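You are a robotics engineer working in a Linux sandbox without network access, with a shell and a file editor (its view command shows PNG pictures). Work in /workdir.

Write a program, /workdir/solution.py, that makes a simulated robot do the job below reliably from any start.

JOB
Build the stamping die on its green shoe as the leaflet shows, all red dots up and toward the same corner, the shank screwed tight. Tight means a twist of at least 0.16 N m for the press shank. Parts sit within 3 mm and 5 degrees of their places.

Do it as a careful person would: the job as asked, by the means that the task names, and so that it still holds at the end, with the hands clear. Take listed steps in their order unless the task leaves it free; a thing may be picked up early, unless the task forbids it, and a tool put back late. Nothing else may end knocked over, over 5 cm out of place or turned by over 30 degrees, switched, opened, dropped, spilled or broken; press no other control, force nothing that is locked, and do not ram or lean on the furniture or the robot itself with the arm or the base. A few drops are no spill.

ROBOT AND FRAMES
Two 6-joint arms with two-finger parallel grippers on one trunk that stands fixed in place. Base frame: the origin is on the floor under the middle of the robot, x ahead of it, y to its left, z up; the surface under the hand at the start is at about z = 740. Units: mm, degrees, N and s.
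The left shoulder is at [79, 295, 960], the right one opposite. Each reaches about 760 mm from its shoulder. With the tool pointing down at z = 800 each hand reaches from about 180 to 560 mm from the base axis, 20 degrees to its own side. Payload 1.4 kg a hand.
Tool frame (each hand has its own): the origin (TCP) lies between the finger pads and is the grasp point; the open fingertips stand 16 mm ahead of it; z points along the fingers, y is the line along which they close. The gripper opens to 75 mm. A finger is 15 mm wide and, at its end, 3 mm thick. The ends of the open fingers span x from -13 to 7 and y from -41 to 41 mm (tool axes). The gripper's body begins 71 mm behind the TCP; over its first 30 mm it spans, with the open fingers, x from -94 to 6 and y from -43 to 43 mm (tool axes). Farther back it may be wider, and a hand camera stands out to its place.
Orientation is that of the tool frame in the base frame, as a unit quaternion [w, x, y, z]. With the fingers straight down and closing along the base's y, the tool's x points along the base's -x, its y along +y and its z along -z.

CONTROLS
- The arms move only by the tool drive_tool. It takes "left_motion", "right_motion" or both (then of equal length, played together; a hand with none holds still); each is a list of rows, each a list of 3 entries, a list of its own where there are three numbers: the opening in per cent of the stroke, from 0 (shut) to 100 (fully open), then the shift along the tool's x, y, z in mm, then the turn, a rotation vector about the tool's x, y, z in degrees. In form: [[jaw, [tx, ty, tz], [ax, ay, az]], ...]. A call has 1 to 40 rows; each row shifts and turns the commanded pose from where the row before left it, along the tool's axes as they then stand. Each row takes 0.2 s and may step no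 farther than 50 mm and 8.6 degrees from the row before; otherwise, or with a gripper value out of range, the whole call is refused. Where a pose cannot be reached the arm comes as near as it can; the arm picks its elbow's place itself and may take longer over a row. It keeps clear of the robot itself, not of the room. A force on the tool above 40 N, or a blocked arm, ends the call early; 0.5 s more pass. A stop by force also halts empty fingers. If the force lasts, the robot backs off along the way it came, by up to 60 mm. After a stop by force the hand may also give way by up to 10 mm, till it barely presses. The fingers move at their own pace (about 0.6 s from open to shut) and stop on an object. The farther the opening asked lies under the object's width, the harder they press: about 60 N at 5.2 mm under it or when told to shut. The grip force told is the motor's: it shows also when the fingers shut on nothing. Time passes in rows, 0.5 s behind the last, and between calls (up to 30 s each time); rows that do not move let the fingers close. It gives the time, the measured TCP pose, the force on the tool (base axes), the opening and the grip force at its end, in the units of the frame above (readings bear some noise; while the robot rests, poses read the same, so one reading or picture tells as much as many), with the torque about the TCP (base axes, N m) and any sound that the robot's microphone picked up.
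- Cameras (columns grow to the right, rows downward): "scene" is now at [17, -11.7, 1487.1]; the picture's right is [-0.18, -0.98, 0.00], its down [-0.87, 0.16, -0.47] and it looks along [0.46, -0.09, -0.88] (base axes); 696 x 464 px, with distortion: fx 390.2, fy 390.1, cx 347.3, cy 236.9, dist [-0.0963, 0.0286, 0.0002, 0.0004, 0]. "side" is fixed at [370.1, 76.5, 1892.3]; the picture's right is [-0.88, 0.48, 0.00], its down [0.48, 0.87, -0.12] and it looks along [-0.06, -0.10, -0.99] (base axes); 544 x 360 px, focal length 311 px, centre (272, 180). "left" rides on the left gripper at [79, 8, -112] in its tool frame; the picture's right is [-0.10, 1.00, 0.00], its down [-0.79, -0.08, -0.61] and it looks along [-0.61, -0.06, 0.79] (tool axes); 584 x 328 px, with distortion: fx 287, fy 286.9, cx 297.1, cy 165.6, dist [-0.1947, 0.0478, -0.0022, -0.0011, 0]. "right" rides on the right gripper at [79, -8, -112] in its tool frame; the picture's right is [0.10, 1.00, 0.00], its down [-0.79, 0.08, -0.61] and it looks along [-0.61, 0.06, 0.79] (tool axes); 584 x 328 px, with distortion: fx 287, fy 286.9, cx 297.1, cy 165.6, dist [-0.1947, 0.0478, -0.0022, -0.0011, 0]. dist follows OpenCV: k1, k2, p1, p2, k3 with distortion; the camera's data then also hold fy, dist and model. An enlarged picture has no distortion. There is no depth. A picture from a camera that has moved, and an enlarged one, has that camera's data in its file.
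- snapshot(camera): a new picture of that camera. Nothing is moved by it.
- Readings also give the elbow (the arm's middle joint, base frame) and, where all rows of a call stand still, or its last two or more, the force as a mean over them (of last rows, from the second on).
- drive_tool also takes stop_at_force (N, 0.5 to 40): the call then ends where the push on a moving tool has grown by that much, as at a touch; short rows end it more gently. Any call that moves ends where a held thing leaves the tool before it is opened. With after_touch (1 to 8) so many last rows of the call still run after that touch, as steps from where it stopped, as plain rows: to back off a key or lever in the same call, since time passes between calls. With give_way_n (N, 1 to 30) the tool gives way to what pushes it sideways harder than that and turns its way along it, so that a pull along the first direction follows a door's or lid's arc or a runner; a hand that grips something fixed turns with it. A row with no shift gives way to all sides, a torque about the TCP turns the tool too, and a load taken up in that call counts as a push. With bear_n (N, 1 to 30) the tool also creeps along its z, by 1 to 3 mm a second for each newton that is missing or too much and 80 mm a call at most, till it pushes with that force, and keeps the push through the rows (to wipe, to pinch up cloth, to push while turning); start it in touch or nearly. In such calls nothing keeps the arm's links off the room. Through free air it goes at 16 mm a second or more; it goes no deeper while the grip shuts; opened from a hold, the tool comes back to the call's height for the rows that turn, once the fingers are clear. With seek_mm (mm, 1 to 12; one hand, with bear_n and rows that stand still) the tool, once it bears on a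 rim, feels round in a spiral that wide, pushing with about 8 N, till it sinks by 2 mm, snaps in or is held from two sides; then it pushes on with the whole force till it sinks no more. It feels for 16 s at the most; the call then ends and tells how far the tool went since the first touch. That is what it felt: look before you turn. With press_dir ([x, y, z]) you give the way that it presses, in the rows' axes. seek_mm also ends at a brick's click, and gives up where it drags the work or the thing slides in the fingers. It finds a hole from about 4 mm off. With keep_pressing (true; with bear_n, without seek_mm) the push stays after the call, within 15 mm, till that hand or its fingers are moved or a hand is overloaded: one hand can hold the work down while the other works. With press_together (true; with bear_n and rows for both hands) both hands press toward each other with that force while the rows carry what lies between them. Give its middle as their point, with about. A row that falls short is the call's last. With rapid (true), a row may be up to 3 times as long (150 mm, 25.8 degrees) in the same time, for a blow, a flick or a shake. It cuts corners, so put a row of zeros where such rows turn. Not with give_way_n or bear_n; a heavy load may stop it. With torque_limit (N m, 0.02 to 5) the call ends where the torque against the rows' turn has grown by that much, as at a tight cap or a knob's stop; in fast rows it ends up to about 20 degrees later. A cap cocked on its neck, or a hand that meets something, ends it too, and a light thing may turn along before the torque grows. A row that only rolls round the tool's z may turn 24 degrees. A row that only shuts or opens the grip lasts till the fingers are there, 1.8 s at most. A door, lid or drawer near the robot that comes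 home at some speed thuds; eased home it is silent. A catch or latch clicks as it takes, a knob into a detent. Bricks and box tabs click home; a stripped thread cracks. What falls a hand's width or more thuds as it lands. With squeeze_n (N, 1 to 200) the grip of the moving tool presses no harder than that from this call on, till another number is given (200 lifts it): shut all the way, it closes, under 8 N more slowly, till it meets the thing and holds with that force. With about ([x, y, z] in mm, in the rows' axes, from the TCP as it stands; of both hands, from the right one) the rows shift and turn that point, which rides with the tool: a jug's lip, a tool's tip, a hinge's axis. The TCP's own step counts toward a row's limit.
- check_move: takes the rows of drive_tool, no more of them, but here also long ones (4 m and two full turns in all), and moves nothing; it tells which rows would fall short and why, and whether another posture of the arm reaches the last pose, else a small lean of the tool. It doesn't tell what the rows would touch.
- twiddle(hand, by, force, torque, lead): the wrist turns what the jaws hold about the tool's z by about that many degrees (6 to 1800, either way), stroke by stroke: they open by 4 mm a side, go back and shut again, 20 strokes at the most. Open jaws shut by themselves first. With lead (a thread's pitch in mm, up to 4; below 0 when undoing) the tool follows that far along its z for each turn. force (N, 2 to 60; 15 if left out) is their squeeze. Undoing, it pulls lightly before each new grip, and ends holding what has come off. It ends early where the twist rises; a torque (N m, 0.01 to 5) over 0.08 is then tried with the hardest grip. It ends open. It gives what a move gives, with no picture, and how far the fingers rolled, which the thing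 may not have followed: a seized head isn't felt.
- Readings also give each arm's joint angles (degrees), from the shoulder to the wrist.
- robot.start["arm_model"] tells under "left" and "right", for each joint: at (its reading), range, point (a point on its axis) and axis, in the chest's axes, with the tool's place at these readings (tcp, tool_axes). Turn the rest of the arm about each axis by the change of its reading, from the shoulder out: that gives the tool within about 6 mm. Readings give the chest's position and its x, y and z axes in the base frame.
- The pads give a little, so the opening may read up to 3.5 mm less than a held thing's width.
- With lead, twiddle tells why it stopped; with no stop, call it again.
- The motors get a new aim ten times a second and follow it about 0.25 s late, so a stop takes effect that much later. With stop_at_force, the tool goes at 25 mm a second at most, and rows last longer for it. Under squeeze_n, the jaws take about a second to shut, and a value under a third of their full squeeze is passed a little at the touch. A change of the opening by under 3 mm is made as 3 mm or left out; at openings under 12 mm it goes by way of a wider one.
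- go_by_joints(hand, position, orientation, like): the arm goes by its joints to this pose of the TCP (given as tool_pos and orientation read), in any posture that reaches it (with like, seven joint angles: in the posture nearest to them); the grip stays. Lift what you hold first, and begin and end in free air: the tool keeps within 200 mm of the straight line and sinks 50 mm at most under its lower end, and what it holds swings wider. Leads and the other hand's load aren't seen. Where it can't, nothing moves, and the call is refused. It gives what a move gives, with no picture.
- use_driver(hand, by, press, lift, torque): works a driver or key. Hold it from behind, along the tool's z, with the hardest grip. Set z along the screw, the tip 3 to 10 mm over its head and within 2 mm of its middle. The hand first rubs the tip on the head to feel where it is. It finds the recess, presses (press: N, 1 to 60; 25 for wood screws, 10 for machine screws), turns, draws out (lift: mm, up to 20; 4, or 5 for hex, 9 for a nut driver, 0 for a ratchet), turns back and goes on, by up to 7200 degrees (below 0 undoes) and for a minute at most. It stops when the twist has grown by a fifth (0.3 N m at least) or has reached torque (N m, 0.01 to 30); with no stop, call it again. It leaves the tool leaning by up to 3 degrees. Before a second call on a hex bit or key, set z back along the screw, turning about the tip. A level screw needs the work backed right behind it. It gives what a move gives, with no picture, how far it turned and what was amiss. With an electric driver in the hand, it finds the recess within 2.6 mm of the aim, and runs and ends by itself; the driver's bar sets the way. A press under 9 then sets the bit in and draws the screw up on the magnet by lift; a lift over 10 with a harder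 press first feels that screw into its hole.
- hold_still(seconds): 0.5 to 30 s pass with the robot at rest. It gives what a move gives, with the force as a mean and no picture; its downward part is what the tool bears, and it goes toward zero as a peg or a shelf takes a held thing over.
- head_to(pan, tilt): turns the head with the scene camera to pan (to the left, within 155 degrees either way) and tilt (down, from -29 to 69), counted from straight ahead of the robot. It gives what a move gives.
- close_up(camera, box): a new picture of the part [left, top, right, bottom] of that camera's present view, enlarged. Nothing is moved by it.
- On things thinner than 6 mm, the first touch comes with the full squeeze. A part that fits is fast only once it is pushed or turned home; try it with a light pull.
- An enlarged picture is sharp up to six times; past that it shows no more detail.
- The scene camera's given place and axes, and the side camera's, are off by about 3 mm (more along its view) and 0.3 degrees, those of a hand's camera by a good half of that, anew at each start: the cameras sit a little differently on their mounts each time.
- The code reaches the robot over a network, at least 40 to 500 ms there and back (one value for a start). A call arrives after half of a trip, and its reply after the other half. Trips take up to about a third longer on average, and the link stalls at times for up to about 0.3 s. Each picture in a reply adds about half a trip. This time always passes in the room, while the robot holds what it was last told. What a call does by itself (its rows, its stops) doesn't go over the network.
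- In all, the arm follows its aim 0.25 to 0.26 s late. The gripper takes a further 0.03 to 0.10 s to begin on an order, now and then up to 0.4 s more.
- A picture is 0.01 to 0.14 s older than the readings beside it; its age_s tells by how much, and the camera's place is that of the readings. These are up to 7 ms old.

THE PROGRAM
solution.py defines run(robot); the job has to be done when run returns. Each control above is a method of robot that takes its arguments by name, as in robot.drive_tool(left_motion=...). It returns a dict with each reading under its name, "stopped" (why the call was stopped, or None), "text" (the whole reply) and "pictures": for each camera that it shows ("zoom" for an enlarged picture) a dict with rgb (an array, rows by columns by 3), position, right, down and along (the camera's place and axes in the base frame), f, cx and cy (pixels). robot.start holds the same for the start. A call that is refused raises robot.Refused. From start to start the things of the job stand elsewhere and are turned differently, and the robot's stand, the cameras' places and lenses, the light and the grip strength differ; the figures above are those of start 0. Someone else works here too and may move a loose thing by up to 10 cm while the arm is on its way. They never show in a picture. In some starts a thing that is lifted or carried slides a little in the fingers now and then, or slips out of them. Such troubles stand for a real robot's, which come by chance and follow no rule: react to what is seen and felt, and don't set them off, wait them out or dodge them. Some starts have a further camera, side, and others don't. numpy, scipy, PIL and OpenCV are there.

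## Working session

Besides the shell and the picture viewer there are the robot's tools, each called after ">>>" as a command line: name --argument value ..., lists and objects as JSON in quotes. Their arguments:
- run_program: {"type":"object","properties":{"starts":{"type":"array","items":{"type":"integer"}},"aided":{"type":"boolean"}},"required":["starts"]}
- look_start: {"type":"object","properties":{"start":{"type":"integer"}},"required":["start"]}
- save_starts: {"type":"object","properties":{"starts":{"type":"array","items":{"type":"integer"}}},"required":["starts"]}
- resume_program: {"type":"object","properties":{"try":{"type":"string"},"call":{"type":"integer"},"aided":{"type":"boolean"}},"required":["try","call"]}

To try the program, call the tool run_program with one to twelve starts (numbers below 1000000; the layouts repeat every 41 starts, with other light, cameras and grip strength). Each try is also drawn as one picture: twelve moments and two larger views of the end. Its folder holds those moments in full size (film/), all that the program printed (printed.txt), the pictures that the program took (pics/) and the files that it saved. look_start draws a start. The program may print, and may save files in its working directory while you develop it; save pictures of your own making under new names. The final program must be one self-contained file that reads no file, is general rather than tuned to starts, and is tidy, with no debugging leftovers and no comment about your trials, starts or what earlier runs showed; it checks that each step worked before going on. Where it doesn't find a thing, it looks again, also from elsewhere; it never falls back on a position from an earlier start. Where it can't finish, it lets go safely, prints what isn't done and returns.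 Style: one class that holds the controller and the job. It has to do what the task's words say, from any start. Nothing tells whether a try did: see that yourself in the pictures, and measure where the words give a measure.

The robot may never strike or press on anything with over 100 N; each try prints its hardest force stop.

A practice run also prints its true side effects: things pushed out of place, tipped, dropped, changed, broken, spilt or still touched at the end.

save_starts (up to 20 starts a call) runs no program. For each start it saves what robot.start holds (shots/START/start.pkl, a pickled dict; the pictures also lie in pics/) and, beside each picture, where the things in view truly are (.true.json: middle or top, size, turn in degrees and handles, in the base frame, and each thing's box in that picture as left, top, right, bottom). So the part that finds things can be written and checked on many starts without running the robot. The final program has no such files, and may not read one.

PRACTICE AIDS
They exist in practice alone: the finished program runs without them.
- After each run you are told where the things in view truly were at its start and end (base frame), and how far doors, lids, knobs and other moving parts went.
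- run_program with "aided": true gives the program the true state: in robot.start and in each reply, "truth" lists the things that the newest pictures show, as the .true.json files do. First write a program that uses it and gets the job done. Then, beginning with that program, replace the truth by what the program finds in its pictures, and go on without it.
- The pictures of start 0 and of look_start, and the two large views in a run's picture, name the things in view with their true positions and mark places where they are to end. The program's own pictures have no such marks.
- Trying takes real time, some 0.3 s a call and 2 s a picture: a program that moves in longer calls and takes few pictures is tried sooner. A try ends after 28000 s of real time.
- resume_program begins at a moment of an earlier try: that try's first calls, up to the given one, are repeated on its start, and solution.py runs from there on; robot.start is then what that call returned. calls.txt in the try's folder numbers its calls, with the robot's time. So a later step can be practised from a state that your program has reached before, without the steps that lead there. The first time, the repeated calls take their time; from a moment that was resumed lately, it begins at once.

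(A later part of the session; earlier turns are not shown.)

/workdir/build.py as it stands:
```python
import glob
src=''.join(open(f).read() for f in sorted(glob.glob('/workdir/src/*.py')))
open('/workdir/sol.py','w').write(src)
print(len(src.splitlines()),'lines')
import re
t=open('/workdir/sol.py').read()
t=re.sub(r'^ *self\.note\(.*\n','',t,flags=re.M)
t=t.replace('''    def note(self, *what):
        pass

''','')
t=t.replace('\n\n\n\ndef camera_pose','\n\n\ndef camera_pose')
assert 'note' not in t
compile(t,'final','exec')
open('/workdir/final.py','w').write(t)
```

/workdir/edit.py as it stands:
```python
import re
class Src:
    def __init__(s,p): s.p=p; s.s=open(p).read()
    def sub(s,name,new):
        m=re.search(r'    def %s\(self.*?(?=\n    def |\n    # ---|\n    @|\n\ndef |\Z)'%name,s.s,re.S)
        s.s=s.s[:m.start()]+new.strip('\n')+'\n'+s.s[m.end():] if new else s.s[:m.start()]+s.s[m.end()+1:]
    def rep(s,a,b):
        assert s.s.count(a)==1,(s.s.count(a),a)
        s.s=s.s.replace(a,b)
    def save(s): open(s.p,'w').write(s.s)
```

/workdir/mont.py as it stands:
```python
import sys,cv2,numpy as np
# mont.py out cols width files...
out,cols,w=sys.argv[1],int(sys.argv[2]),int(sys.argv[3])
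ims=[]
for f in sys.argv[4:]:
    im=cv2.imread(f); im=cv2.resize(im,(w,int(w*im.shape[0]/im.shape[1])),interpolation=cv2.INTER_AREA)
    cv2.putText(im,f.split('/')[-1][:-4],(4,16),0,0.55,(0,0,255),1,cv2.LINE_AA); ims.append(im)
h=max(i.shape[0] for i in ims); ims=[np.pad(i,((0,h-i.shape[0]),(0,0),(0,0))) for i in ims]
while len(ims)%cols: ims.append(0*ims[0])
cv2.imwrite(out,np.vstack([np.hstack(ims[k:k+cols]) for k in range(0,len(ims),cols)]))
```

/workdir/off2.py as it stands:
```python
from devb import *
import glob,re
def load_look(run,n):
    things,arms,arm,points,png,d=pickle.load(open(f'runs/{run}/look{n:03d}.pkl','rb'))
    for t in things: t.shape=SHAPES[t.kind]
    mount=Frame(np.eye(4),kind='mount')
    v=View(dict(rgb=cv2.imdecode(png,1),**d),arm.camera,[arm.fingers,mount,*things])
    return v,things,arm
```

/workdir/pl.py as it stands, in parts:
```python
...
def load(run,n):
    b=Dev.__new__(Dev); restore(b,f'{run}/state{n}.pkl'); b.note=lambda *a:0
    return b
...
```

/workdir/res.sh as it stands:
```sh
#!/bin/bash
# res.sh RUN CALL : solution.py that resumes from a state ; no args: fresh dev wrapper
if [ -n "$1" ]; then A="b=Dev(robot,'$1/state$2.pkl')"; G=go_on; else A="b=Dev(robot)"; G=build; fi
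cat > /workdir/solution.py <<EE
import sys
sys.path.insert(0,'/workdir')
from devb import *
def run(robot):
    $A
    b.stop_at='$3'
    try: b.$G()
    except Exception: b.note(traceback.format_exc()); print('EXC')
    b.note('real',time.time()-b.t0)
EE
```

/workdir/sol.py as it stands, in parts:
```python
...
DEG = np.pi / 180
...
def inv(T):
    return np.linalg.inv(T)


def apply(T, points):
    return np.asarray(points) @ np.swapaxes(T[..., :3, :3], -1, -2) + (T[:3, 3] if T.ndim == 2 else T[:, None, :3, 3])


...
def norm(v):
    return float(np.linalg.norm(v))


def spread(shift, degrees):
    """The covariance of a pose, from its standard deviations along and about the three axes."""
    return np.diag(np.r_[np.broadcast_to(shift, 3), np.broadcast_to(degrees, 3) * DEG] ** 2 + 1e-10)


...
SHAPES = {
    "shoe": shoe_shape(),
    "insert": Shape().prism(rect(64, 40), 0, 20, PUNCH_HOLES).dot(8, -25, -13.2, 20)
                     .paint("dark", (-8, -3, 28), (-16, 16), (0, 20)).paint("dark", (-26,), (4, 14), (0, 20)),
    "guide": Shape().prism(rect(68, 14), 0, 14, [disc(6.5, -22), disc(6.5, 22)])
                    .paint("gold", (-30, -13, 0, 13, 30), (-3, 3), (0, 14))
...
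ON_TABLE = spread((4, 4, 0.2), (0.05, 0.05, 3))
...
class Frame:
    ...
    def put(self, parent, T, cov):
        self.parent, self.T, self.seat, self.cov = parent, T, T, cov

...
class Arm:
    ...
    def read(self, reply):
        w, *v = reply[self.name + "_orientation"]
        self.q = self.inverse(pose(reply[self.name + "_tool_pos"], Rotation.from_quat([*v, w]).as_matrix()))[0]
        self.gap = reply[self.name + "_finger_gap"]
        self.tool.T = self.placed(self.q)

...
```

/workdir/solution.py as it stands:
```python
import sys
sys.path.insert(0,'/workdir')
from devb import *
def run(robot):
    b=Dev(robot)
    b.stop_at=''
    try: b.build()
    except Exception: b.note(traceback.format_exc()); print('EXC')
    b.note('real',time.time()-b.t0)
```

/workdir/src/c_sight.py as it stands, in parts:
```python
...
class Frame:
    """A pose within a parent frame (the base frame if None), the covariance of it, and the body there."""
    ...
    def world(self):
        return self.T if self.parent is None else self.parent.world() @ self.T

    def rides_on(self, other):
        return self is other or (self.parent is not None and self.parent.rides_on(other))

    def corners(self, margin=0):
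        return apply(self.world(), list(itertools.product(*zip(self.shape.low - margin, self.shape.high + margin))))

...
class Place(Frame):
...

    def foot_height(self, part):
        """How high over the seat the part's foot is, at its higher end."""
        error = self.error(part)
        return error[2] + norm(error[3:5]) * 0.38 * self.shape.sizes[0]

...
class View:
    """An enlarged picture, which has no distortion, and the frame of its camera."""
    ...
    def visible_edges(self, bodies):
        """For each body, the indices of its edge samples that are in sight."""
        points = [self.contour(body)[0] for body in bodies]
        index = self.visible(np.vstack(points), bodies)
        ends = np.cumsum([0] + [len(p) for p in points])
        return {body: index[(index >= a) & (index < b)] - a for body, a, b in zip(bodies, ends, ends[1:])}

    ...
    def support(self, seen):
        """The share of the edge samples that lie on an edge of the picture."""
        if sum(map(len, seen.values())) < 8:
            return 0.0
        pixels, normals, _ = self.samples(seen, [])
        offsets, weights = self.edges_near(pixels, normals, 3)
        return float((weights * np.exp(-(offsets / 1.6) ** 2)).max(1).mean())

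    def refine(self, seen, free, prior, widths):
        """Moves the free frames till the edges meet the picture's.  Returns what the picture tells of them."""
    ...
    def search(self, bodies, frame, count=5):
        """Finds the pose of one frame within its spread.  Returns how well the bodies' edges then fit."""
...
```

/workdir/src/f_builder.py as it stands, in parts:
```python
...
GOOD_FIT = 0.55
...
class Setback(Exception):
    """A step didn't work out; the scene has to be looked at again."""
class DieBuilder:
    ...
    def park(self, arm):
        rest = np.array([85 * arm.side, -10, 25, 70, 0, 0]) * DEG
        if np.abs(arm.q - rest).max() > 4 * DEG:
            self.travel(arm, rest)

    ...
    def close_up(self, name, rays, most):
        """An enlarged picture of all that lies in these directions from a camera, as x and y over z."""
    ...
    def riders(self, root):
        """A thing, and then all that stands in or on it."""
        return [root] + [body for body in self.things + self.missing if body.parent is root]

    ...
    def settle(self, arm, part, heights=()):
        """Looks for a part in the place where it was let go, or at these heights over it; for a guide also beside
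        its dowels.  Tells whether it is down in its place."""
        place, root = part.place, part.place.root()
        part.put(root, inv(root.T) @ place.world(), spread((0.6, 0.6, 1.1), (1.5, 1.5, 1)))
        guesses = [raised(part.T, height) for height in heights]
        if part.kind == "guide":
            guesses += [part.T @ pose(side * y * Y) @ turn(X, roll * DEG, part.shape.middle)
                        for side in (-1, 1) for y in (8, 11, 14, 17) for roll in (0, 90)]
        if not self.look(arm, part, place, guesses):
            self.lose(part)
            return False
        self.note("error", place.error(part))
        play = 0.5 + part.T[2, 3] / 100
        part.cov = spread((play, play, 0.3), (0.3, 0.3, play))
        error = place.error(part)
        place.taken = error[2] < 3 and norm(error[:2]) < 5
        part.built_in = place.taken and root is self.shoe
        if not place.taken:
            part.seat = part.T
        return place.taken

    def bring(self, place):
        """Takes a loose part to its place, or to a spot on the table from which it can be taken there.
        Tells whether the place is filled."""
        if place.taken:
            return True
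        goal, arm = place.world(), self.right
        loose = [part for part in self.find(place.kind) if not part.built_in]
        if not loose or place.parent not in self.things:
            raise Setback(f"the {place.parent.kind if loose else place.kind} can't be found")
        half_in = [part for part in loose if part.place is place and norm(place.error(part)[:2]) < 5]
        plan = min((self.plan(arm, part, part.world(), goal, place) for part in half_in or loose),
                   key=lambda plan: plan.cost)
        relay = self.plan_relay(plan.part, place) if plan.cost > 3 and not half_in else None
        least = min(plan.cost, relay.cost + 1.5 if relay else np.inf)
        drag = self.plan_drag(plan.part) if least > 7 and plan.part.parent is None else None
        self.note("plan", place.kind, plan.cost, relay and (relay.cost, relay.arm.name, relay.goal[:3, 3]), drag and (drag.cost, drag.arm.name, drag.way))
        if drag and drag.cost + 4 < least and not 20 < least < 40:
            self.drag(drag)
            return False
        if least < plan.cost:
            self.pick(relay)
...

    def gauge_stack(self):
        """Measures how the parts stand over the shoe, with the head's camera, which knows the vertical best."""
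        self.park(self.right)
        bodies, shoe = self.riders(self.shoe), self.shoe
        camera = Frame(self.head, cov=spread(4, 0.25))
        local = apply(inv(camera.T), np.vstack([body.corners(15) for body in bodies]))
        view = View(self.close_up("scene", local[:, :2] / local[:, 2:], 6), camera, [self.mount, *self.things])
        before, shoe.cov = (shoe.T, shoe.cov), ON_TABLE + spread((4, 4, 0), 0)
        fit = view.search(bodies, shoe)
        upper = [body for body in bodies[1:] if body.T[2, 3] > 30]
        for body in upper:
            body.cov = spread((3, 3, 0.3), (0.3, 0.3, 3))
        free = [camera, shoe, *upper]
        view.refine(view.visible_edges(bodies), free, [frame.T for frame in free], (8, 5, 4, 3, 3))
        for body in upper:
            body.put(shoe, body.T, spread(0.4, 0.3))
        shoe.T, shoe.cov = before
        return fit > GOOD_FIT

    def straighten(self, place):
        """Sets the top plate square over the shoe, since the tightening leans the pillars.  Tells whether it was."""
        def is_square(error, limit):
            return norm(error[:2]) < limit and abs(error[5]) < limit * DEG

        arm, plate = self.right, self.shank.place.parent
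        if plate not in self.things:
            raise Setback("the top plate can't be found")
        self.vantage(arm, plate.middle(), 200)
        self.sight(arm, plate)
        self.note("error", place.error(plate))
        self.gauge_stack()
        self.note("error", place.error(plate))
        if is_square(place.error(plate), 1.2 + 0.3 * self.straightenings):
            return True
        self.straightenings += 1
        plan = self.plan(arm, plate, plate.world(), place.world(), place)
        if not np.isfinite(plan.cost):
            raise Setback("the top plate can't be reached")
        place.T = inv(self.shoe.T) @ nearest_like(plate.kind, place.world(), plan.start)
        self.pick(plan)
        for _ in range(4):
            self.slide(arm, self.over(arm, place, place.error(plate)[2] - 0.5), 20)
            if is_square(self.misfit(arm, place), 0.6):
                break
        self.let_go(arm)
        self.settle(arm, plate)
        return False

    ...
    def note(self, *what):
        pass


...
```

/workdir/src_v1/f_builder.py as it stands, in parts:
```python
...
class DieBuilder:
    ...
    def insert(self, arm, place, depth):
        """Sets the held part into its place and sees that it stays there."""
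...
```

```bash
cd /workdir; cat > /tmp/e1.py <<'E'
import sys; sys.path.insert(0,'/workdir')
from edit import Src
s=Src('/workdir/src/c_sight.py')
s.rep('''    def foot_height(self, part):''','''    def is_under(self, part):
        """Whether the part stands upright in this place or over it."""
        error = self.error(part)
        return norm(error[:2]) < 5 and norm(error[3:5]) < 20 * DEG

    def foot_height(self, part):''')
s.save()
s=Src('/workdir/src/f_builder.py')
s.rep('''        error = place.error(part)
        place.taken = error[2] < 3 and norm(error[:2]) < 5
''','''        place.taken = place.is_under(part) and place.error(part)[2] < 3
''')
s.rep('''        half_in = [part for part in loose if part.place is place and norm(place.error(part)[:2]) < 5]
        plan = min((self.plan(arm, part, part.world(), goal, place) for part in half_in or loose),
                   key=lambda plan: plan.cost)
''','''        astray = [part for part in loose if part.place is place]
        plan = min((self.plan(arm, part, part.world(), goal, place) for part in astray or loose),
                   key=lambda plan: plan.cost)
        half_in = bool(astray) and place.is_under(plan.part)
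''')
s.rep('''        self.gauge_stack()
        self.note("error", place.error(plate))
        if is_square(place.error(plate), 1.2 + 0.3 * self.straightenings):
            return True
''','''        if not self.gauge_stack():
            raise Setback("the stack can't be made out from the head")
        self.note("error", place.error(plate))
        if is_square(place.error(plate), min(1.2 + 0.3 * self.straightenings, 2.7)):
            return True
''')
s.save()
E
python3 /tmp/e1.py; python3 build.py; grep -h " gauge " runs/03[4-6]*/log.txt | awk '{print $4}' | sort | uniq -c; grep -E "MARK|SETBACK|plan" runs/036_start85/log.txt | head -40 | cut -c1-150
```

```text
1988 lines
      2 False
     25 True
   2.6 MARK recover 3
  12.0 MARK insert 14
  12.0 plan insert 0.71 None None
  78.6 MARK guide 45
  78.6 plan guide 0.68 None None
  86.1 SETBACK the guide isn't where it was
  86.1 MARK recover 47
  92.7 MARK guide 57
  92.7 plan guide 0.68 None None
 121.5 SETBACK the guide slipped out of the fingers
 121.5 MARK recover 71
 128.1 MARK guide 82
 128.1 plan guide 2.14 None None
 266.6 SETBACK the guide doesn't go in
 266.6 MARK recover 157
 284.3 MARK guide 172
 284.3 plan guide 2.47 None None
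 433.4 SETBACK the guide doesn't go down
 433.4 MARK recover 264
 457.1 MARK guide 279
 457.1 plan guide 3.62 (np.float64(4.270464747666009), 'right', array([ 489.11, -296.62,  740.  ])) None
 519.8 MARK guide 313
 519.8 plan guide 0.65 None None
 552.6 MARK pillar 335
 552.6 plan pillar 0.27 None None
 594.8 MARK pillar 362
 594.8 plan pillar 0.27 None None
 642.1 MARK stripper 387
 642.1 plan stripper 1.14 None None
 703.4 MARK spring 413
 703.4 plan spring 0.32 None None
 752.3 MARK spring 445
 752.3 plan spring 2.10 None None
 801.1 MARK punch plate 477
 801.1 plan punch plate 0.62 None None
 875.6 MARK round punch 523
 875.6 plan round punch 1.26 None None
 978.0 MARK square punch 580
 978.0 plan square punch 0.79 None None
1004.0 SETBACK the shoe isn't where it was
```

```bash
cd /workdir; cat > /tmp/e1.py <<'E'
import sys; sys.path.insert(0,'/workdir')
from edit import Src
s=Src('/workdir/src/f_builder.py')
s.rep('''        if not self.gauge_stack():
            raise Setback("the stack can't be made out from the head")
''','''        self.gauge_stack()
''')
s.sub('gauge_stack','''
    def gauge_stack(self):
        """Measures how the parts stand over the shoe with the head's camera, which knows the vertical best.
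        Where that can't make the die out, the hand's measure stays."""
        self.park(self.right)
        bodies, shoe = self.riders(self.shoe), self.shoe
        camera = Frame(self.head, cov=spread(4, 0.25))
        local = apply(inv(camera.T), np.vstack([body.corners(15) for body in bodies]))
        view = View(self.close_up("scene", local[:, :2] / local[:, 2:], 6), camera, [self.mount, *self.things])
        before, shoe.cov = (shoe.T, shoe.cov), ON_TABLE + spread((4, 4, 0), 0)
        fit = view.search(bodies, shoe)
        self.note("gauge fit", fit)
        if fit > GOOD_FIT:
            upper = [body for body in bodies[1:] if body.T[2, 3] > 30]
            for body in upper:
                body.cov = spread((3, 3, 0.3), (0.3, 0.3, 3))
            free = [camera, shoe, *upper]
            view.refine(view.visible_edges(bodies), free, [frame.T for frame in free], (8, 5, 4, 3, 3))
            for body in upper:
                body.put(shoe, body.T, spread(0.4, 0.3))
        shoe.T, shoe.cov = before
''')
s.save()
E
python3 /tmp/e1.py; python3 build.py; grep -H " gauge " runs/03[4-6]*/log.txt | grep False; cat > q12.py <<'E'
from off2 import *
import glob
for f in sorted(glob.glob('runs/03[4-6]*/gauge*.pkl')):
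    st,p=pickle.load(open(f,'rb')); things,head=pickle.loads(st)
    for t in things: t.shape=SHAPES[t.kind]
    b=DieBuilder.__new__(DieBuilder); b.things=things; b.missing=[]; b.shoe=[t for t in things if t.kind=='shoe'][0]; b.mount=Frame(np.eye(4),kind='mount'); b.head=head
    b.park=lambda a:0; b.right=None; b.close_up=lambda *a:p; b.note=lambda *w:print(f[5:],round(w[1],2),end='; ')
    b.gauge_stack()
E
OMP_NUM_THREADS=1 python3 q12.py
./res.sh 036_start85 279 pillar
python3 - <<'E'
s=open('/workdir/solution.py').read()
s=s.replace("    b.stop_at","    cr=View.corrects_roll; View.corrects_roll=lambda v,g: b.reply['t']>500 and cr(v,g)\n    b.stop_at")
open('/workdir/solution.py','w').write(s)
E
cat solution.py
```

```text
1989 lines
runs/036_start82/log.txt:1073.2 gauge 258 False
runs/036_start85/log.txt:1595.3 gauge 356 False
034_start43/gauge232.pkl 0.82; 034_start43/gauge242.pkl 0.83; 036_start100/gauge261.pkl 0.78; 036_start100/gauge272.pkl 0.79; 036_start101/gauge330.pkl 0.78; 036_start101/gauge342.pkl 0.8; 036_start82/gauge258.pkl 0.47; 036_start82/gauge268.pkl 0.6; 036_start85/gauge356.pkl 0.54; 036_start85/gauge366.pkl 0.62; 036_start85/gauge378.pkl 0.71; 036_start85/gauge390.pkl 0.7; 036_start85/gauge402.pkl 0.69; 036_start85/gauge412.pkl 0.68; 036_start87/gauge218.pkl 0.73; 036_start87/gauge227.pkl 0.79; 036_start91/gauge222.pkl 0.72; 036_start91/gauge232.pkl 0.72; 036_start92/gauge278.pkl 0.78; 036_start92/gauge290.pkl 0.68; 036_start93/gauge239.pkl 0.74; 036_start93/gauge248.pkl 0.73; 036_start97/gauge221.pkl 0.77; 036_start97/gauge231.pkl 0.75; 036_start97/gauge241.pkl 0.76; 036_start99/gauge227.pkl 0.74; 036_start99/gauge238.pkl 0.73; import sys
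sys.path.insert(0,'/workdir')
from devb import *
def run(robot):
    b=Dev(robot,'036_start85/state279.pkl')
    cr=View.corrects_roll; View.corrects_roll=lambda v,g: b.reply['t']>500 and cr(v,g)
    b.stop_at='pillar'
    try: b.go_on()
    except Exception: b.note(traceback.format_exc()); print('EXC')
    b.note('real',time.time()-b.t0)
```

>>> resume_program --try "036_start85" --call 279

```text
start 85: the program ran to its end; ended at 735 s after 153 calls; force stops 0; side effects: none; picture: runs/037_start85/film.png
truly, at the start (base frame, mm): die shoe middle [434.0, -140.0, 756.0], turned 100.0 degrees; die insert middle [365.0, -388.0, 750.0], turned 96.0 degrees; guide pillar middle [443.0, -451.0, 802.0], turned -92.0 degrees; strip guide middle [494.0, -292.0, 747.0], turned 128.0 degrees; die spring middle [386.0, -312.0, 756.0], turned -150.0 degrees; guide pillar middle [441.0, -501.0, 802.0], turned -92.0 degrees; strip guide middle [254.0, -204.0, 747.0], turned -46.0 degrees; die spring middle [627.0, -519.0, 756.0], turned -80.0 degrees; stripper plate middle [269.0, -49.0, 744.0], turned 104.0 degrees; punch plate middle [360.0, 58.0, 746.0], turned -91.0 degrees; round punch middle [440.0, -551.0, 775.0], turned -92.0 degrees; square punch middle [310.0, -327.0, 769.0], turned -100.0 degrees; top plate middle [461.0, 105.0, 749.0], turned 112.0 degrees; press shank middle [374.0, -670.0, 753.0], turned 53.0 degrees; tool block middle [441.0, -526.0, 755.0], turned -92.0 degrees; shank rest middle [330.0, -590.0, 745.0], turned -90.0 degrees
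truly, at the end (base frame, mm): die shoe middle [434.0, -140.0, 756.0], turned 100.0 degrees; die insert middle [433.0, -140.0, 764.0], turned 99.0 degrees; guide pillar middle [442.0, -452.0, 802.0], turned -92.0 degrees; strip guide middle [405.0, -145.0, 771.0], turned -81.0 degrees; die spring middle [386.0, -312.0, 756.0], turned -150.0 degrees; guide pillar middle [440.0, -502.0, 802.0], turned -92.0 degrees; strip guide middle [462.0, -135.0, 771.0], turned -80.0 degrees; die spring middle [627.0, -519.0, 756.0], turned -80.0 degrees; stripper plate middle [269.0, -49.0, 744.0], turned 104.0 degrees; punch plate middle [360.0, 58.0, 746.0], turned -91.0 degrees; round punch middle [439.0, -552.0, 775.0], turned -92.0 degrees; square punch middle [310.0, -327.0, 769.0], turned -100.0 degrees; top plate middle [461.0, 105.0, 749.0], turned 112.0 degrees; press shank middle [374.0, -670.0, 753.0], turned 53.0 degrees; leaflet middle [671.0, -254.0, 873.0], turned -89.0 degrees; tool block middle [439.0, -527.0, 755.0], turned -92.0 degrees
Setback: the guide doesn't go in.
Setback: the guide lies on another face.
EXC
```

```bash
cd /workdir; cat > /tmp/e1.py <<'E'
import sys; sys.path.insert(0,'/workdir')
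from edit import Src
s=Src('/workdir/src/f_builder.py')
s.sub('gauge_stack','''
    def gauge_stack(self):
        """Measures how the parts stand over the shoe with the head's camera, which knows the vertical best.
        Where that can't make the die out, the hand's measure stays."""
        self.park(self.right)
        camera = Frame(self.head, cov=spread(4, 0.25))
        shoe = Frame(self.shoe.T, cov=ON_TABLE + spread((4, 4, 0), 0), kind="shoe")
        twins = {part: Frame(part.T, shoe, spread((3, 3, 0.3), (0.3, 0.3, 3)), part.kind)
                 for part in self.riders(self.shoe)[1:]}
        bodies = [shoe, *twins.values()]
        local = apply(inv(camera.T), np.vstack([body.corners(15) for body in bodies]))
        others = [thing for thing in self.things if not thing.rides_on(self.shoe)]
        view = View(self.close_up("scene", local[:, :2] / local[:, 2:], 6), camera, [self.mount, *others])
        view.search(bodies, shoe)
        upper = [part for part in twins if part.T[2, 3] > 30]
        free = [camera, shoe, *map(twins.get, upper)]
        view.refine(view.visible_edges(bodies), free, [frame.T for frame in free], (8, 5, 4, 3, 3))
        self.note("gauge fit", view.support(view.visible_edges(bodies)))
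        if view.support(view.visible_edges(bodies)) > GOOD_FIT:
            for part in upper:
                part.put(self.shoe, twins[part].T, spread(0.4, 0.3))
''')
s.save()
E
python3 /tmp/e1.py; python3 build.py; sed -i 's/    b.gauge_stack()/    tp=[t for t in things if t.kind=="top plate"][0]; a=tp.T[:2,3].copy(); b.gauge_stack(); print(a.round(1),tp.T[:2,3].round(1))/' q12.py;  OMP_NUM_THREADS=1 python3 q12.py;  grep -E "MARK|SETBACK|plan" runs/037_start85/log.txt | head -40 | cut -c1-150
```

```text
1989 lines
034_start43/gauge232.pkl 0.87; [-0.3  0.8] [-0.3  1.6]
034_start43/gauge242.pkl 0.9; [-0.3  0.5] [-0.2  0.7]
036_start100/gauge261.pkl 0.83; [ 0.5 -0.4] [0.5 0. ]
036_start100/gauge272.pkl 0.83; [ 0.4 -1. ] [ 0.4 -0.4]
036_start101/gauge330.pkl 0.86; [-0.5  0.4] [-0.2  0.9]
036_start101/gauge342.pkl 0.86; [-0.5  0.5] [-0.3  0.8]
036_start82/gauge258.pkl 0.85; [0.1 0.9] [0.2 0.7]
036_start82/gauge268.pkl 0.87; [ 0.1 -0.5] [ 0.3 -0.4]
036_start85/gauge356.pkl 0.78; [-2.2 -0.5] [-2.5 -1.6]
036_start85/gauge366.pkl 0.79; [-2.1 -2. ] [-1.1 -2.3]
036_start85/gauge378.pkl 0.79; [-1.5 -2.1] [-1.5 -2. ]
036_start85/gauge390.pkl 0.79; [-1.7 -2.1] [-1.5 -2.1]
036_start85/gauge402.pkl 0.79; [-1.7 -2.3] [-1.3 -2.2]
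036_start85/gauge412.pkl 0.79; [-1.4 -2.3] [-1.3 -2.3]
036_start87/gauge218.pkl 0.84; [0.1 0.1] [0.7 0.2]
036_start87/gauge227.pkl 0.85; [ 0.2 -0. ] [0.1 0. ]
036_start91/gauge222.pkl 0.76; [-0.6  0.3] [-0.5  1.1]
036_start91/gauge232.pkl 0.82; [-0.7  0.2] [-0.5  0.4]
036_start92/gauge278.pkl 0.86; [-0.2  0.3] [-0.7  0.1]
036_start92/gauge290.pkl 0.86; [0.6 0.3] [-0.4 -0. ]
036_start93/gauge239.pkl 0.79; [1.2 0. ] [0.9 0.3]
036_start93/gauge248.pkl 0.82; [ 0.6 -0.3] [ 0.6 -0.1]
036_start97/gauge221.pkl 0.87; [-0.7 -0.5] [-1.4 -0.4]
036_start97/gauge231.pkl 0.85; [-1.3 -0.1] [-1.4 -0.6]
036_start97/gauge241.pkl 0.86; [-1.5 -0.2] [-1.4 -0.6]
036_start99/gauge227.pkl 0.77; [-0.7  0.9] [-0.9  1.5]
036_start99/gauge238.pkl 0.79; [-0.2  0.8] [-0.5  1.4]
 463.4 MARK guide 280
 463.4 plan guide 3.62 (np.float64(4.270464747666009), 'right', array([ 489.11, -296.62,  740.  ])) None
 590.5 SETBACK the guide doesn't go in
 590.5 MARK recover 347
 609.6 MARK guide 362
 609.6 plan guide 4.33 (np.float64(4.809972964348325), 'right', array([ 504.77, -292.85,  740.  ])) None
 623.1 SETBACK the guide lies on another face
 623.1 MARK recover 364
 630.0 MARK guide 374
 630.0 plan guide 4.35 (np.float64(4.810300865606809), 'right', array([ 314.74, -193.23,  740.  ])) None
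 674.8 MARK guide 400
 674.8 plan guide 5.59 (np.float64(5.504407935018225), 'right', array([ 300.24, -361.7 ,  747.  ])) None
 734.2 MARK pillar 432
```

```bash
cd /workdir; cp final.py solution.py
```

```text
(no output)
```

>>> run_program --starts '[85,101,44,46]'

```text
start 85: the program ran to its end; ended at 1456 s after 802 calls; force stops 1, the hardest at 41 N; side effects: none; picture: runs/038_start85/film.png
truly, at the start (base frame, mm): die shoe middle [434.0, -140.0, 756.0], turned 100.0 degrees; die insert middle [365.0, -388.0, 750.0], turned 96.0 degrees; guide pillar middle [443.0, -451.0, 802.0], turned -92.0 degrees; strip guide middle [494.0, -292.0, 747.0], turned 128.0 degrees; die spring middle [386.0, -312.0, 756.0], turned -150.0 degrees; guide pillar middle [441.0, -501.0, 802.0], turned -92.0 degrees; strip guide middle [254.0, -204.0, 747.0], turned -46.0 degrees; die spring middle [627.0, -519.0, 756.0], turned -80.0 degrees; stripper plate middle [269.0, -49.0, 744.0], turned 104.0 degrees; punch plate middle [360.0, 58.0, 746.0], turned -91.0 degrees; round punch middle [440.0, -551.0, 775.0], turned -92.0 degrees; square punch middle [310.0, -327.0, 769.0], turned -100.0 degrees; top plate middle [461.0, 105.0, 749.0], turned 112.0 degrees; press shank middle [374.0, -670.0, 753.0], turned 53.0 degrees; tool block middle [441.0, -526.0, 755.0], turned -92.0 degrees; shank rest middle [330.0, -590.0, 745.0], turned -90.0 degrees
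truly, at the end (base frame, mm): die shoe middle [434.0, -140.0, 756.0], turned 100.0 degrees; die insert middle [434.0, -140.0, 764.0], turned 100.0 degrees; guide pillar middle [442.0, -198.0, 802.0], turned -138.0 degrees; strip guide middle [462.0, -136.0, 771.0], turned 99.0 degrees; die spring middle [442.0, -198.0, 802.0], turned -127.0 degrees; guide pillar middle [424.0, -83.0, 802.0], turned -49.0 degrees; strip guide middle [405.0, -144.0, 771.0], turned 99.0 degrees; die spring middle [424.0, -83.0, 802.0], turned -118.0 degrees; stripper plate middle [433.0, -141.0, 782.0], turned 99.0 degrees; punch plate middle [433.0, -141.0, 824.0], turned 98.0 degrees; round punch middle [436.0, -156.0, 810.0], turned -22.0 degrees; square punch middle [431.0, -128.0, 810.0], turned -81.0 degrees; top plate middle [433.0, -141.0, 839.0], turned -81.0 degrees; press shank middle [433.0, -141.0, 865.0], turned 26.0 degrees; shank rest middle [332.0, -589.0, 745.0], turned -91.0 degrees; tool block middle [440.0, -526.0, 755.0], turned -92.0 degrees
Setback: the guide slipped out of the fingers.
Setback: the guide lies on another face.
Setback: the guide lies on another face.
Setback: the hand met something at the guide.
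Setback: the guide slipped out of the fingers.
Setback: the guide lies on another face.
Setback: the hand met something at the guide.
Setback: the hand met something at the guide.
Setback: the hand met something at the guide.
Setback: the top plate slipped out of the fingers.
The die is built.

start 101: the program ran to its end; ended at 1040 s after 602 calls; force stops 0; side effects: none; picture: runs/038_start101/film.png
truly, at the start (base frame, mm): die shoe middle [432.0, -212.0, 756.0], turned 28.0 degrees; die insert middle [416.0, -361.0, 750.0], turned -6.0 degrees; guide pillar middle [581.0, -438.0, 802.0], turned -92.0 degrees; strip guide middle [282.0, 169.0, 747.0], turned -62.0 degrees; die spring middle [566.0, -233.0, 756.0], turned -67.0 degrees; guide pillar middle [579.0, -488.0, 802.0], turned -92.0 degrees; strip guide middle [589.0, 166.0, 747.0], turned -53.0 degrees; die spring middle [375.0, -636.0, 756.0], turned 134.0 degrees; stripper plate middle [393.0, -28.0, 744.0], turned -100.0 degrees; punch plate middle [452.0, 201.0, 746.0], turned 88.0 degrees; round punch middle [577.0, -538.0, 775.0], turned -92.0 degrees; square punch middle [618.0, -205.0, 769.0], turned -173.0 degrees; top plate middle [577.0, 10.0, 749.0], turned 85.0 degrees; press shank middle [478.0, -475.0, 753.0], turned 47.0 degrees; shank rest middle [430.0, -540.0, 745.0], turned -90.0 degrees; tool block middle [578.0, -513.0, 755.0], turned -92.0 degrees
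truly, at the end (base frame, mm): die shoe middle [432.0, -212.0, 756.0], turned 28.0 degrees; die insert middle [432.0, -212.0, 764.0], turned 28.0 degrees; guide pillar middle [380.0, -239.0, 802.0], turned 30.0 degrees; strip guide middle [446.0, -237.0, 771.0], turned 27.0 degrees; die spring middle [484.0, -186.0, 802.0], turned -41.0 degrees; guide pillar middle [483.0, -186.0, 802.0], turned -31.0 degrees; strip guide middle [419.0, -186.0, 771.0], turned 28.0 degrees; die spring middle [380.0, -238.0, 802.0], turned 161.0 degrees; stripper plate middle [432.0, -212.0, 782.0], turned 28.0 degrees; punch plate middle [431.0, -213.0, 824.0], turned 27.0 degrees; square punch middle [442.0, -207.0, 810.0], turned -153.0 degrees; top plate middle [431.0, -213.0, 839.0], turned 27.0 degrees; press shank middle [431.0, -213.0, 865.0], turned -86.0 degrees; shank rest middle [430.0, -540.0, 745.0], turned -90.0 degrees
Setback: the guide isn't where it was.
The die is built.

start 44: the program ran to its end; ended at 1047 s after 601 calls; force stops 0; side effects: none; picture: runs/038_start44/film.png
truly, at the start (base frame, mm): die shoe middle [434.0, -140.0, 756.0], turned 100.0 degrees; die insert middle [365.0, -388.0, 750.0], turned 96.0 degrees; guide pillar middle [443.0, -451.0, 802.0], turned -92.0 degrees; strip guide middle [494.0, -292.0, 747.0], turned 128.0 degrees; die spring middle [386.0, -312.0, 756.0], turned -150.0 degrees; guide pillar middle [441.0, -501.0, 802.0], turned -92.0 degrees; strip guide middle [254.0, -204.0, 747.0], turned -46.0 degrees; die spring middle [627.0, -519.0, 756.0], turned -80.0 degrees; stripper plate middle [269.0, -49.0, 744.0], turned 104.0 degrees; punch plate middle [360.0, 58.0, 746.0], turned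 -91.0 degrees; round punch middle [440.0, -551.0, 775.0], turned -92.0 degrees; square punch middle [310.0, -327.0, 769.0], turned -100.0 degrees; top plate middle [461.0, 105.0, 749.0], turned 112.0 degrees; press shank middle [374.0, -670.0, 753.0], turned 53.0 degrees; tool block middle [441.0, -526.0, 755.0], turned -92.0 degrees; leaflet middle [671.0, -254.0, 873.0], turned -89.0 degrees
truly, at the end (base frame, mm): die shoe middle [434.0, -140.0, 756.0], turned 100.0 degrees; die insert middle [433.0, -140.0, 764.0], turned 99.0 degrees; guide pillar middle [425.0, -83.0, 802.0], turned 98.0 degrees; strip guide middle [462.0, -135.0, 771.0], turned 99.0 degrees; die spring middle [443.0, -197.0, 802.0], turned 55.0 degrees; guide pillar middle [443.0, -198.0, 802.0], turned 105.0 degrees; strip guide middle [405.0, -145.0, 771.0], turned 99.0 degrees; die spring middle [426.0, -83.0, 802.0], turned 48.0 degrees; stripper plate middle [434.0, -140.0, 782.0], turned 99.0 degrees; punch plate middle [435.0, -141.0, 824.0], turned 98.0 degrees; round punch middle [437.0, -156.0, 810.0], turned -35.0 degrees; square punch middle [433.0, -128.0, 810.0], turned 99.0 degrees; top plate middle [435.0, -140.0, 839.0], turned -81.0 degrees; press shank middle [435.0, -140.0, 865.0], turned 160.0 degrees; shank rest middle [330.0, -589.0, 745.0], turned -90.0 degrees; tool block middle [441.0, -526.0, 755.0], turned -92.0 degrees
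Setback: the guide isn't where it was.
Setback: the top plate slipped out of the fingers.
Setback: the top plate slid in the fingers.
The die is built.

start 46: the program ran to its end; ended at 742 s after 560 calls; force stops 0; side effects: none; picture: runs/038_start46/film.png
truly, at the start (base frame, mm): die shoe middle [427.0, -267.0, 756.0], turned 96.0 degrees; die insert middle [308.0, -137.0, 750.0], turned -25.0 degrees; guide pillar middle [544.0, -499.0, 802.0], turned -92.0 degrees; strip guide middle [268.0, -483.0, 747.0], turned 136.0 degrees; die spring middle [360.0, -507.0, 756.0], turned -180.0 degrees; guide pillar middle [543.0, -549.0, 802.0], turned -92.0 degrees; strip guide middle [235.0, -292.0, 747.0], turned 66.0 degrees; die spring middle [358.0, -658.0, 756.0], turned 116.0 degrees; stripper plate middle [308.0, 50.0, 744.0], turned 34.0 degrees; punch plate middle [439.0, -40.0, 746.0], turned 94.0 degrees; round punch middle [541.0, -599.0, 775.0], turned -92.0 degrees; square punch middle [353.0, -425.0, 769.0], turned 158.0 degrees; top plate middle [552.0, 72.0, 749.0], turned -108.0 degrees; press shank middle [465.0, -405.0, 753.0], turned -30.0 degrees; shank rest middle [380.0, -590.0, 745.0], turned -90.0 degrees; tool block middle [542.0, -574.0, 755.0], turned -92.0 degrees
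truly, at the end (base frame, mm): die shoe middle [427.0, -267.0, 756.0], turned 96.0 degrees; die insert middle [426.0, -267.0, 764.0], turned 95.0 degrees; guide pillar middle [431.0, -324.0, 802.0], turned -74.0 degrees; strip guide middle [455.0, -264.0, 771.0], turned 95.0 degrees; die spring middle [431.0, -324.0, 802.0], turned -175.0 degrees; guide pillar middle [422.0, -209.0, 802.0], turned -143.0 degrees; strip guide middle [398.0, -270.0, 771.0], turned 95.0 degrees; die spring middle [422.0, -208.0, 802.0], turned 30.0 degrees; stripper plate middle [427.0, -266.0, 782.0], turned 95.0 degrees; punch plate middle [426.0, -267.0, 824.0], turned 94.0 degrees; round punch middle [428.0, -282.0, 810.0], turned 153.0 degrees; square punch middle [426.0, -254.0, 810.0], turned 94.0 degrees; top plate middle [427.0, -266.0, 839.0], turned 95.0 degrees; press shank middle [427.0, -266.0, 865.0], turned -84.0 degrees; shank rest middle [383.0, -593.0, 745.0], turned -90.0 degrees
Setback: the spring slipped out of the fingers.
The die is built.
```

```bash
cd /workdir; ls runs/038_start85 runs/038_start85/film; head -5 runs/038_start85/calls.txt | cut -c1-300; grep -n -i -E "stop|force" runs/038_start85/calls.txt | cut -c1-200 | head -40; ls runs/038_start85/pics | wc -l
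```

```text
runs/038_start85:
calls.txt
film
film.png
pics
printed.txt
solution.py

runs/038_start85/film:
00_0s.png
01_58s.png
02_98s.png
03_147s.png
04_222s.png
05_307s.png
06_498s.png
07_690s.png
08_933s.png
09_1096s.png
10_1283s.png
11_1456s.png
1 0.2 s close_up
2 0.8 s close_up
3 2.5 s head_to
4 6.7 s drive_tool
5 11.8 s drive_tool
812
```

View /workdir/runs/038_start85/film.png

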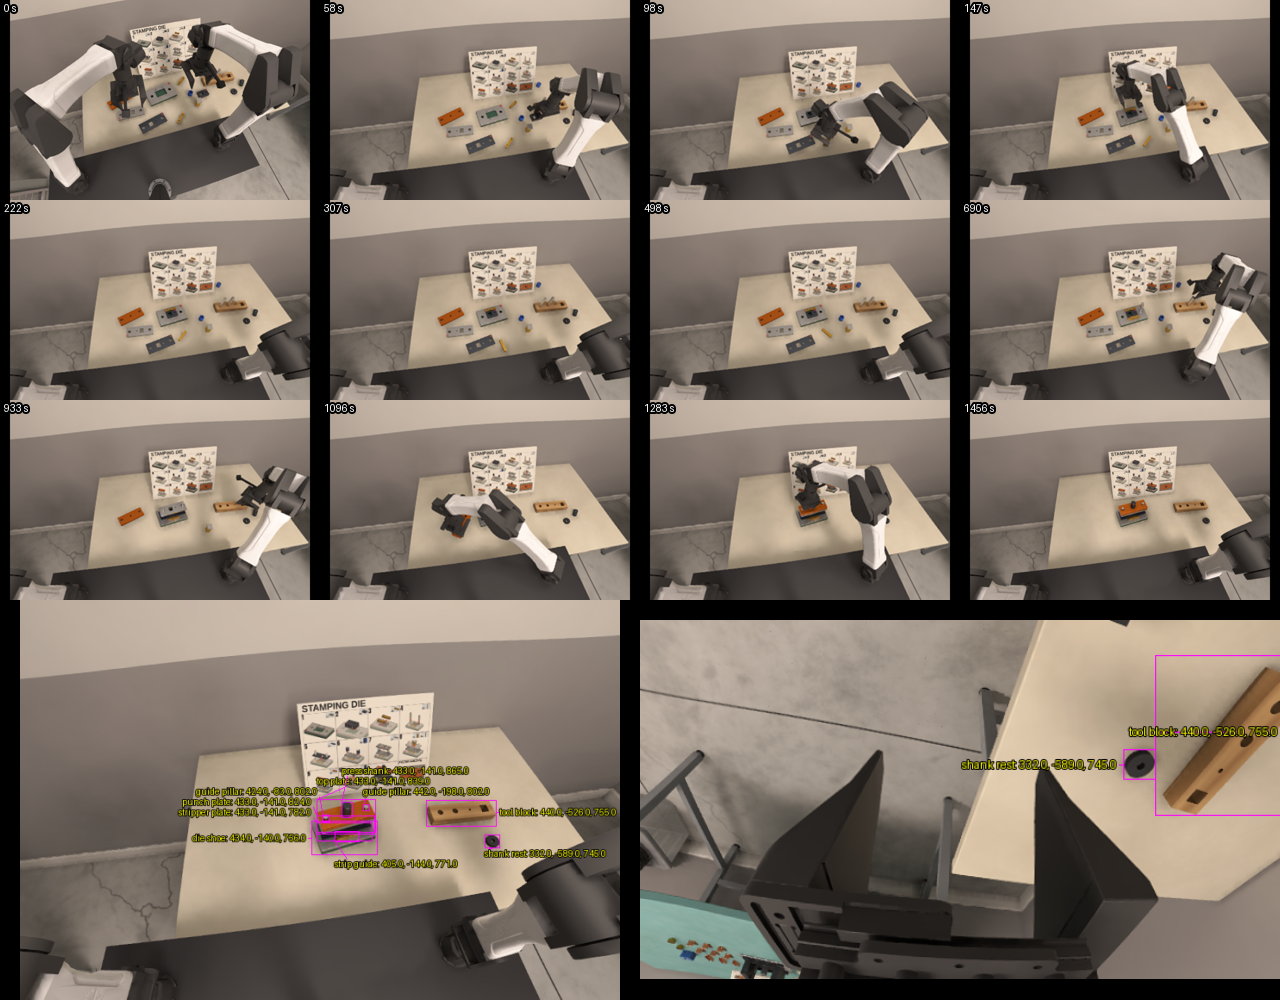

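```bash
cd /workdir; ls runs/038_start85/pics | grep png | sed -n 1,140p | tr '\n' ' '; sed -n 100,300p runs/038_start85/calls.txt | awk '{printf "%s:%s:%s ", $1,$2,substr($4,1,1)}'
```

```text
000_left.png 000_right.png 000_scene.png 000_side.png 001_zoom.png 002_zoom.png 008_zoom.png 009_zoom.png 010_zoom.png 011_zoom.png 012_zoom.png 013_zoom.png 014_zoom.png 015_zoom.png 016_zoom.png 019_zoom.png 021_zoom.png 024_zoom.png 026_zoom.png 028_zoom.png 031_zoom.png 034_zoom.png 037_zoom.png 040_zoom.png 042_zoom.png 044_zoom.png 047_zoom.png 049_zoom.png 051_zoom.png 055_zoom.png 058_zoom.png 060_zoom.png 062_zoom.png 070_zoom.png 071_zoom.png 072_zoom.png 073_zoom.png 074_zoom.png 075_zoom.png 076_zoom.png 077_zoom.png 078_zoom.png 081_zoom.png 083_zoom.png 085_zoom.png 088_zoom.png 090_zoom.png 094_zoom.png 096_zoom.png 098_zoom.png 101_zoom.png 103_zoom.png 105_zoom.png 109_zoom.png 111_zoom.png 114_zoom.png 115_zoom.png 116_zoom.png 117_zoom.png 118_zoom.png 119_zoom.png 120_zoom.png 121_zoom.png 122_zoom.png 125_zoom.png 127_zoom.png 136_zoom.png 137_zoom.png 138_zoom.png 139_zoom.png 140_zoom.png 141_zoom.png 142_zoom.png 143_zoom.png 144_zoom.png 147_zoom.png 149_zoom.png 150_zoom.png 151_zoom.png 152_zoom.png 153_zoom.png 154_zoom.png 155_zoom.png 156_zoom.png 158_zoom.png 160_zoom.png 163_zoom.png 165_zoom.png 168_zoom.png 171_zoom.png 177_zoom.png 180_zoom.png 182_zoom.png 184_zoom.png 187_zoom.png 188_zoom.png 189_zoom.png 191_zoom.png 192_zoom.png 193_zoom.png 194_zoom.png 195_zoom.png 196_zoom.png 198_zoom.png 200_zoom.png 203_zoom.png 208_zoom.png 209_zoom.png 210_zoom.png 212_zoom.png 213_zoom.png 214_zoom.png 215_zoom.png 216_zoom.png 217_zoom.png 219_zoom.png 222_zoom.png 223_zoom.png 224_zoom.png 225_zoom.png 226_zoom.png 227_zoom.png 228_zoom.png 229_zoom.png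 230_zoom.png 233_zoom.png 235_zoom.png 243_zoom.png 244_zoom.png 245_zoom.png 246_zoom.png 247_zoom.png 248_zoom.png 249_zoom.png 250_zoom.png 251_zoom.png 253_zoom.png 256_zoom.png 258_zoom.png 260_zoom.png 100:162.3:c 101:162.8:c 102:163.4:c 103:164.0:c 104:175.6:d 105:176.0:c 106:177.9:d 107:178.3:c 108:180.5:d 109:186.1:d 110:188.8:d 111:190.2:d 112:192.5:d 113:197.2:d 114:197.6:c 115:198.2:c 116:198.8:c 117:199.4:c 118:199.9:c 119:200.5:c 120:201.1:c 121:201.7:c 122:202.2:c 123:210.4:d 124:210.9:c 125:217.2:d 126:217.5:c 127:218.1:c 128:218.6:c 129:219.2:c 130:219.8:c 131:220.3:c 132:221.0:c 133:221.6:c 134:222.2:c 135:232.4:d 136:232.8:c 137:235.0:d 138:235.3:c 139:237.3:d 140:237.7:c 141:239.7:d 142:241.9:d 143:242.3:c 144:248.0:d 145:248.4:c 146:249.7:d 147:251.8:d 148:252.9:d 149:254.2:d 150:256.3:d 151:256.6:c 152:262.6:d 153:263.1:c 154:265.2:d 155:265.6:c 156:267.2:d 157:267.6:c 158:270.0:d 159:275.1:d 160:275.5:c 161:276.0:c 162:276.6:c 163:277.1:c 164:277.6:c 165:278.2:c 166:278.7:c 167:279.3:c 168:279.8:c 169:288.5:d 170:288.8:c 171:290.9:d 172:291.3:c 173:293.2:d 174:293.6:c 175:295.7:d 176:298.2:d 177:299.9:d 178:305.0:d 179:305.4:c 180:306.0:c 181:306.6:c 182:307.2:c 183:307.8:c 184:308.3:c 185:308.9:c 186:309.4:c 187:310.0:c 188:319.9:d 189:320.3:c 190:328.3:d 191:328.7:c 192:329.3:c 193:330.0:c 194:330.5:c 195:331.1:c 196:331.6:c 197:332.1:c 198:332.6:c 199:333.2:c 200:346.9:d 201:347.3:c 202:349.3:d 203:349.7:c 204:351.9:d 205:357.2:d 206:359.8:d 207:361.3:d 208:363.4:d 209:368.5:d 210:368.9:c 211:369.4:c 212:370.0:c 213:370.5:c 214:371.1:c 215:371.7:c 216:372.3:c 217:372.9:c 218:373.4:c 219:385.8:d 220:386.3:c 221:388.5:d 222:388.9:c 223:390.2:d 224:390.6:c 225:391.9:d 226:392.4:c 227:394.8:d 228:424.1:d 229:424.5:c 230:425.0:c 231:425.6:c 232:426.1:c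 233:426.7:c 234:427.2:c 235:427.8:c 236:428.4:c 237:428.9:c 238:440.8:d 239:441.3:c 240:443.1:d 241:443.4:c 242:445.4:d 243:445.7:c 244:447.8:d 245:450.2:d 246:450.6:c 247:453.1:d 248:453.5:c 249:455.1:d 250:457.2:d 251:458.3:d 252:459.6:d 253:461.7:d 254:462.1:c 255:468.9:d 256:469.3:c 257:471.2:d 258:471.7:c 259:474.1:d 260:498.0:d 261:498.4:c 262:498.9:c 263:499.5:c 264:500.0:c 265:500.5:c 266:501.1:c 267:501.7:c 268:502.3:c 269:502.9:c 270:512.0:d 271:512.4:c 272:514.4:d 273:514.8:c 274:516.9:d 275:517.2:c 276:519.2:d 277:521.6:d 278:522.0:c 279:524.1:d 280:524.5:c 281:525.9:d 282:527.9:d 283:529.0:d 284:530.1:d 285:532.1:d 286:532.5:c 287:543.2:d 288:543.6:c 289:545.8:d 290:546.2:c 291:547.6:d 292:547.9:c 293:550.4:d 294:559.1:d 295:559.5:c 296:560.1:c 297:560.7:c 298:561.2:c 299:561.7:c 300:562.2:c 
```

```bash
cd /workdir; python3 - <<'E'
import glob,json,subprocess
fs=[]
for f in sorted(glob.glob('runs/038_start85/pics/*_zoom.json')):
    n=int(f.split('/')[-1][:3]); d=json.load(open(f))
    if 145<n<345 and d['position'][2]<1400: fs.append(f[:-5]+'.png')
print(len(fs),[f[-12:-9] for f in fs])
subprocess.run(['python3','mont.py','v/m.png','7','230']+fs)
E
```

```text
37 ['147', '160', '163', '165', '168', '171', '177', '180', '182', '184', '198', '200', '203', '219', '233', '235', '253', '256', '258', '260', '274', '276', '278', '282', '284', '290', '292', '294', '309', '311', '313', '316', '318', '325', '327', '329', '331']
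```

View /workdir/v/m.png

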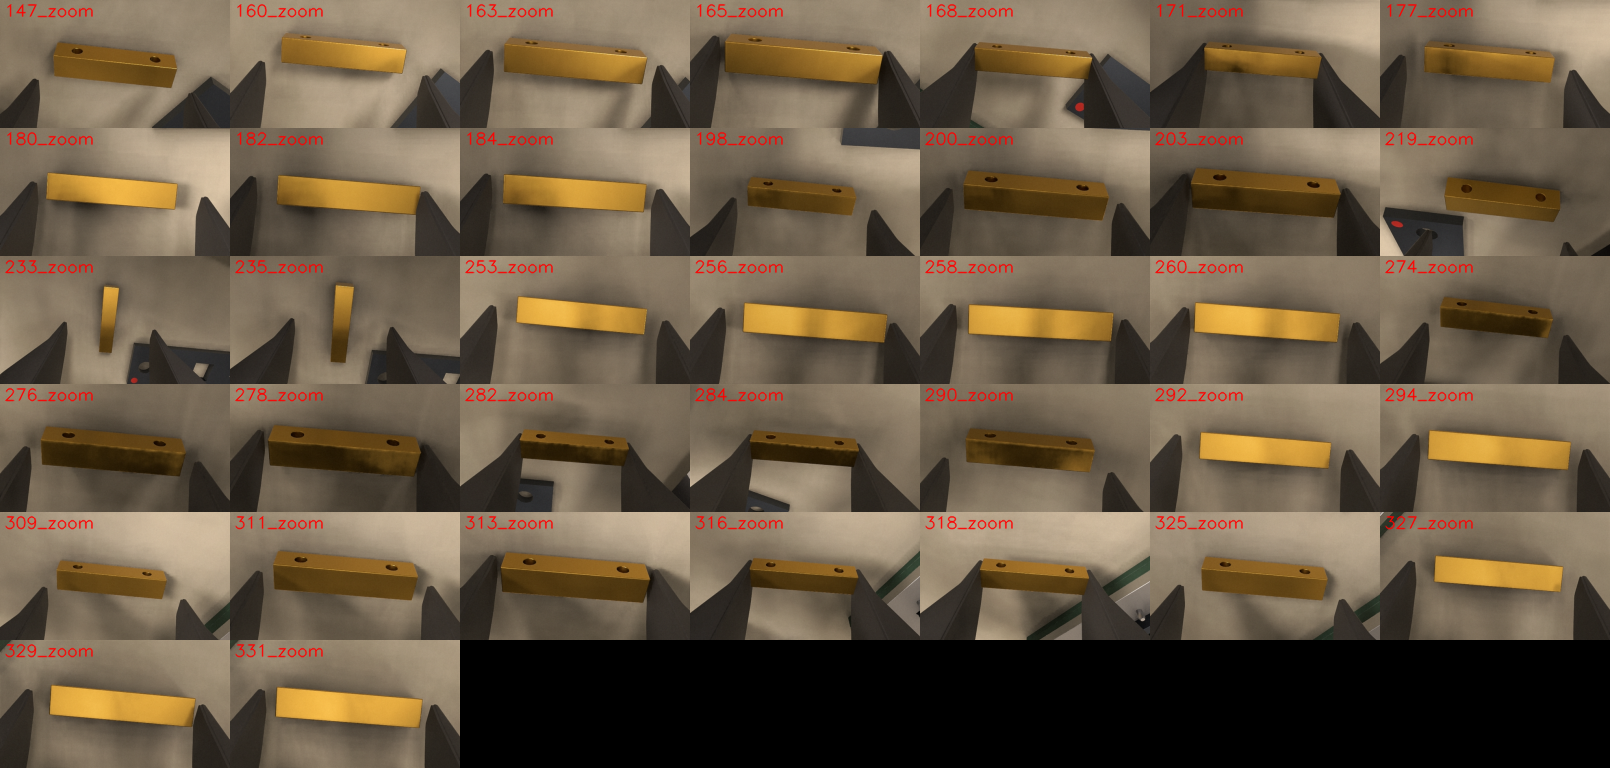

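```bash
cd /workdir; ./res.sh; cp -r src src_v4
```

```text
(no output)
```

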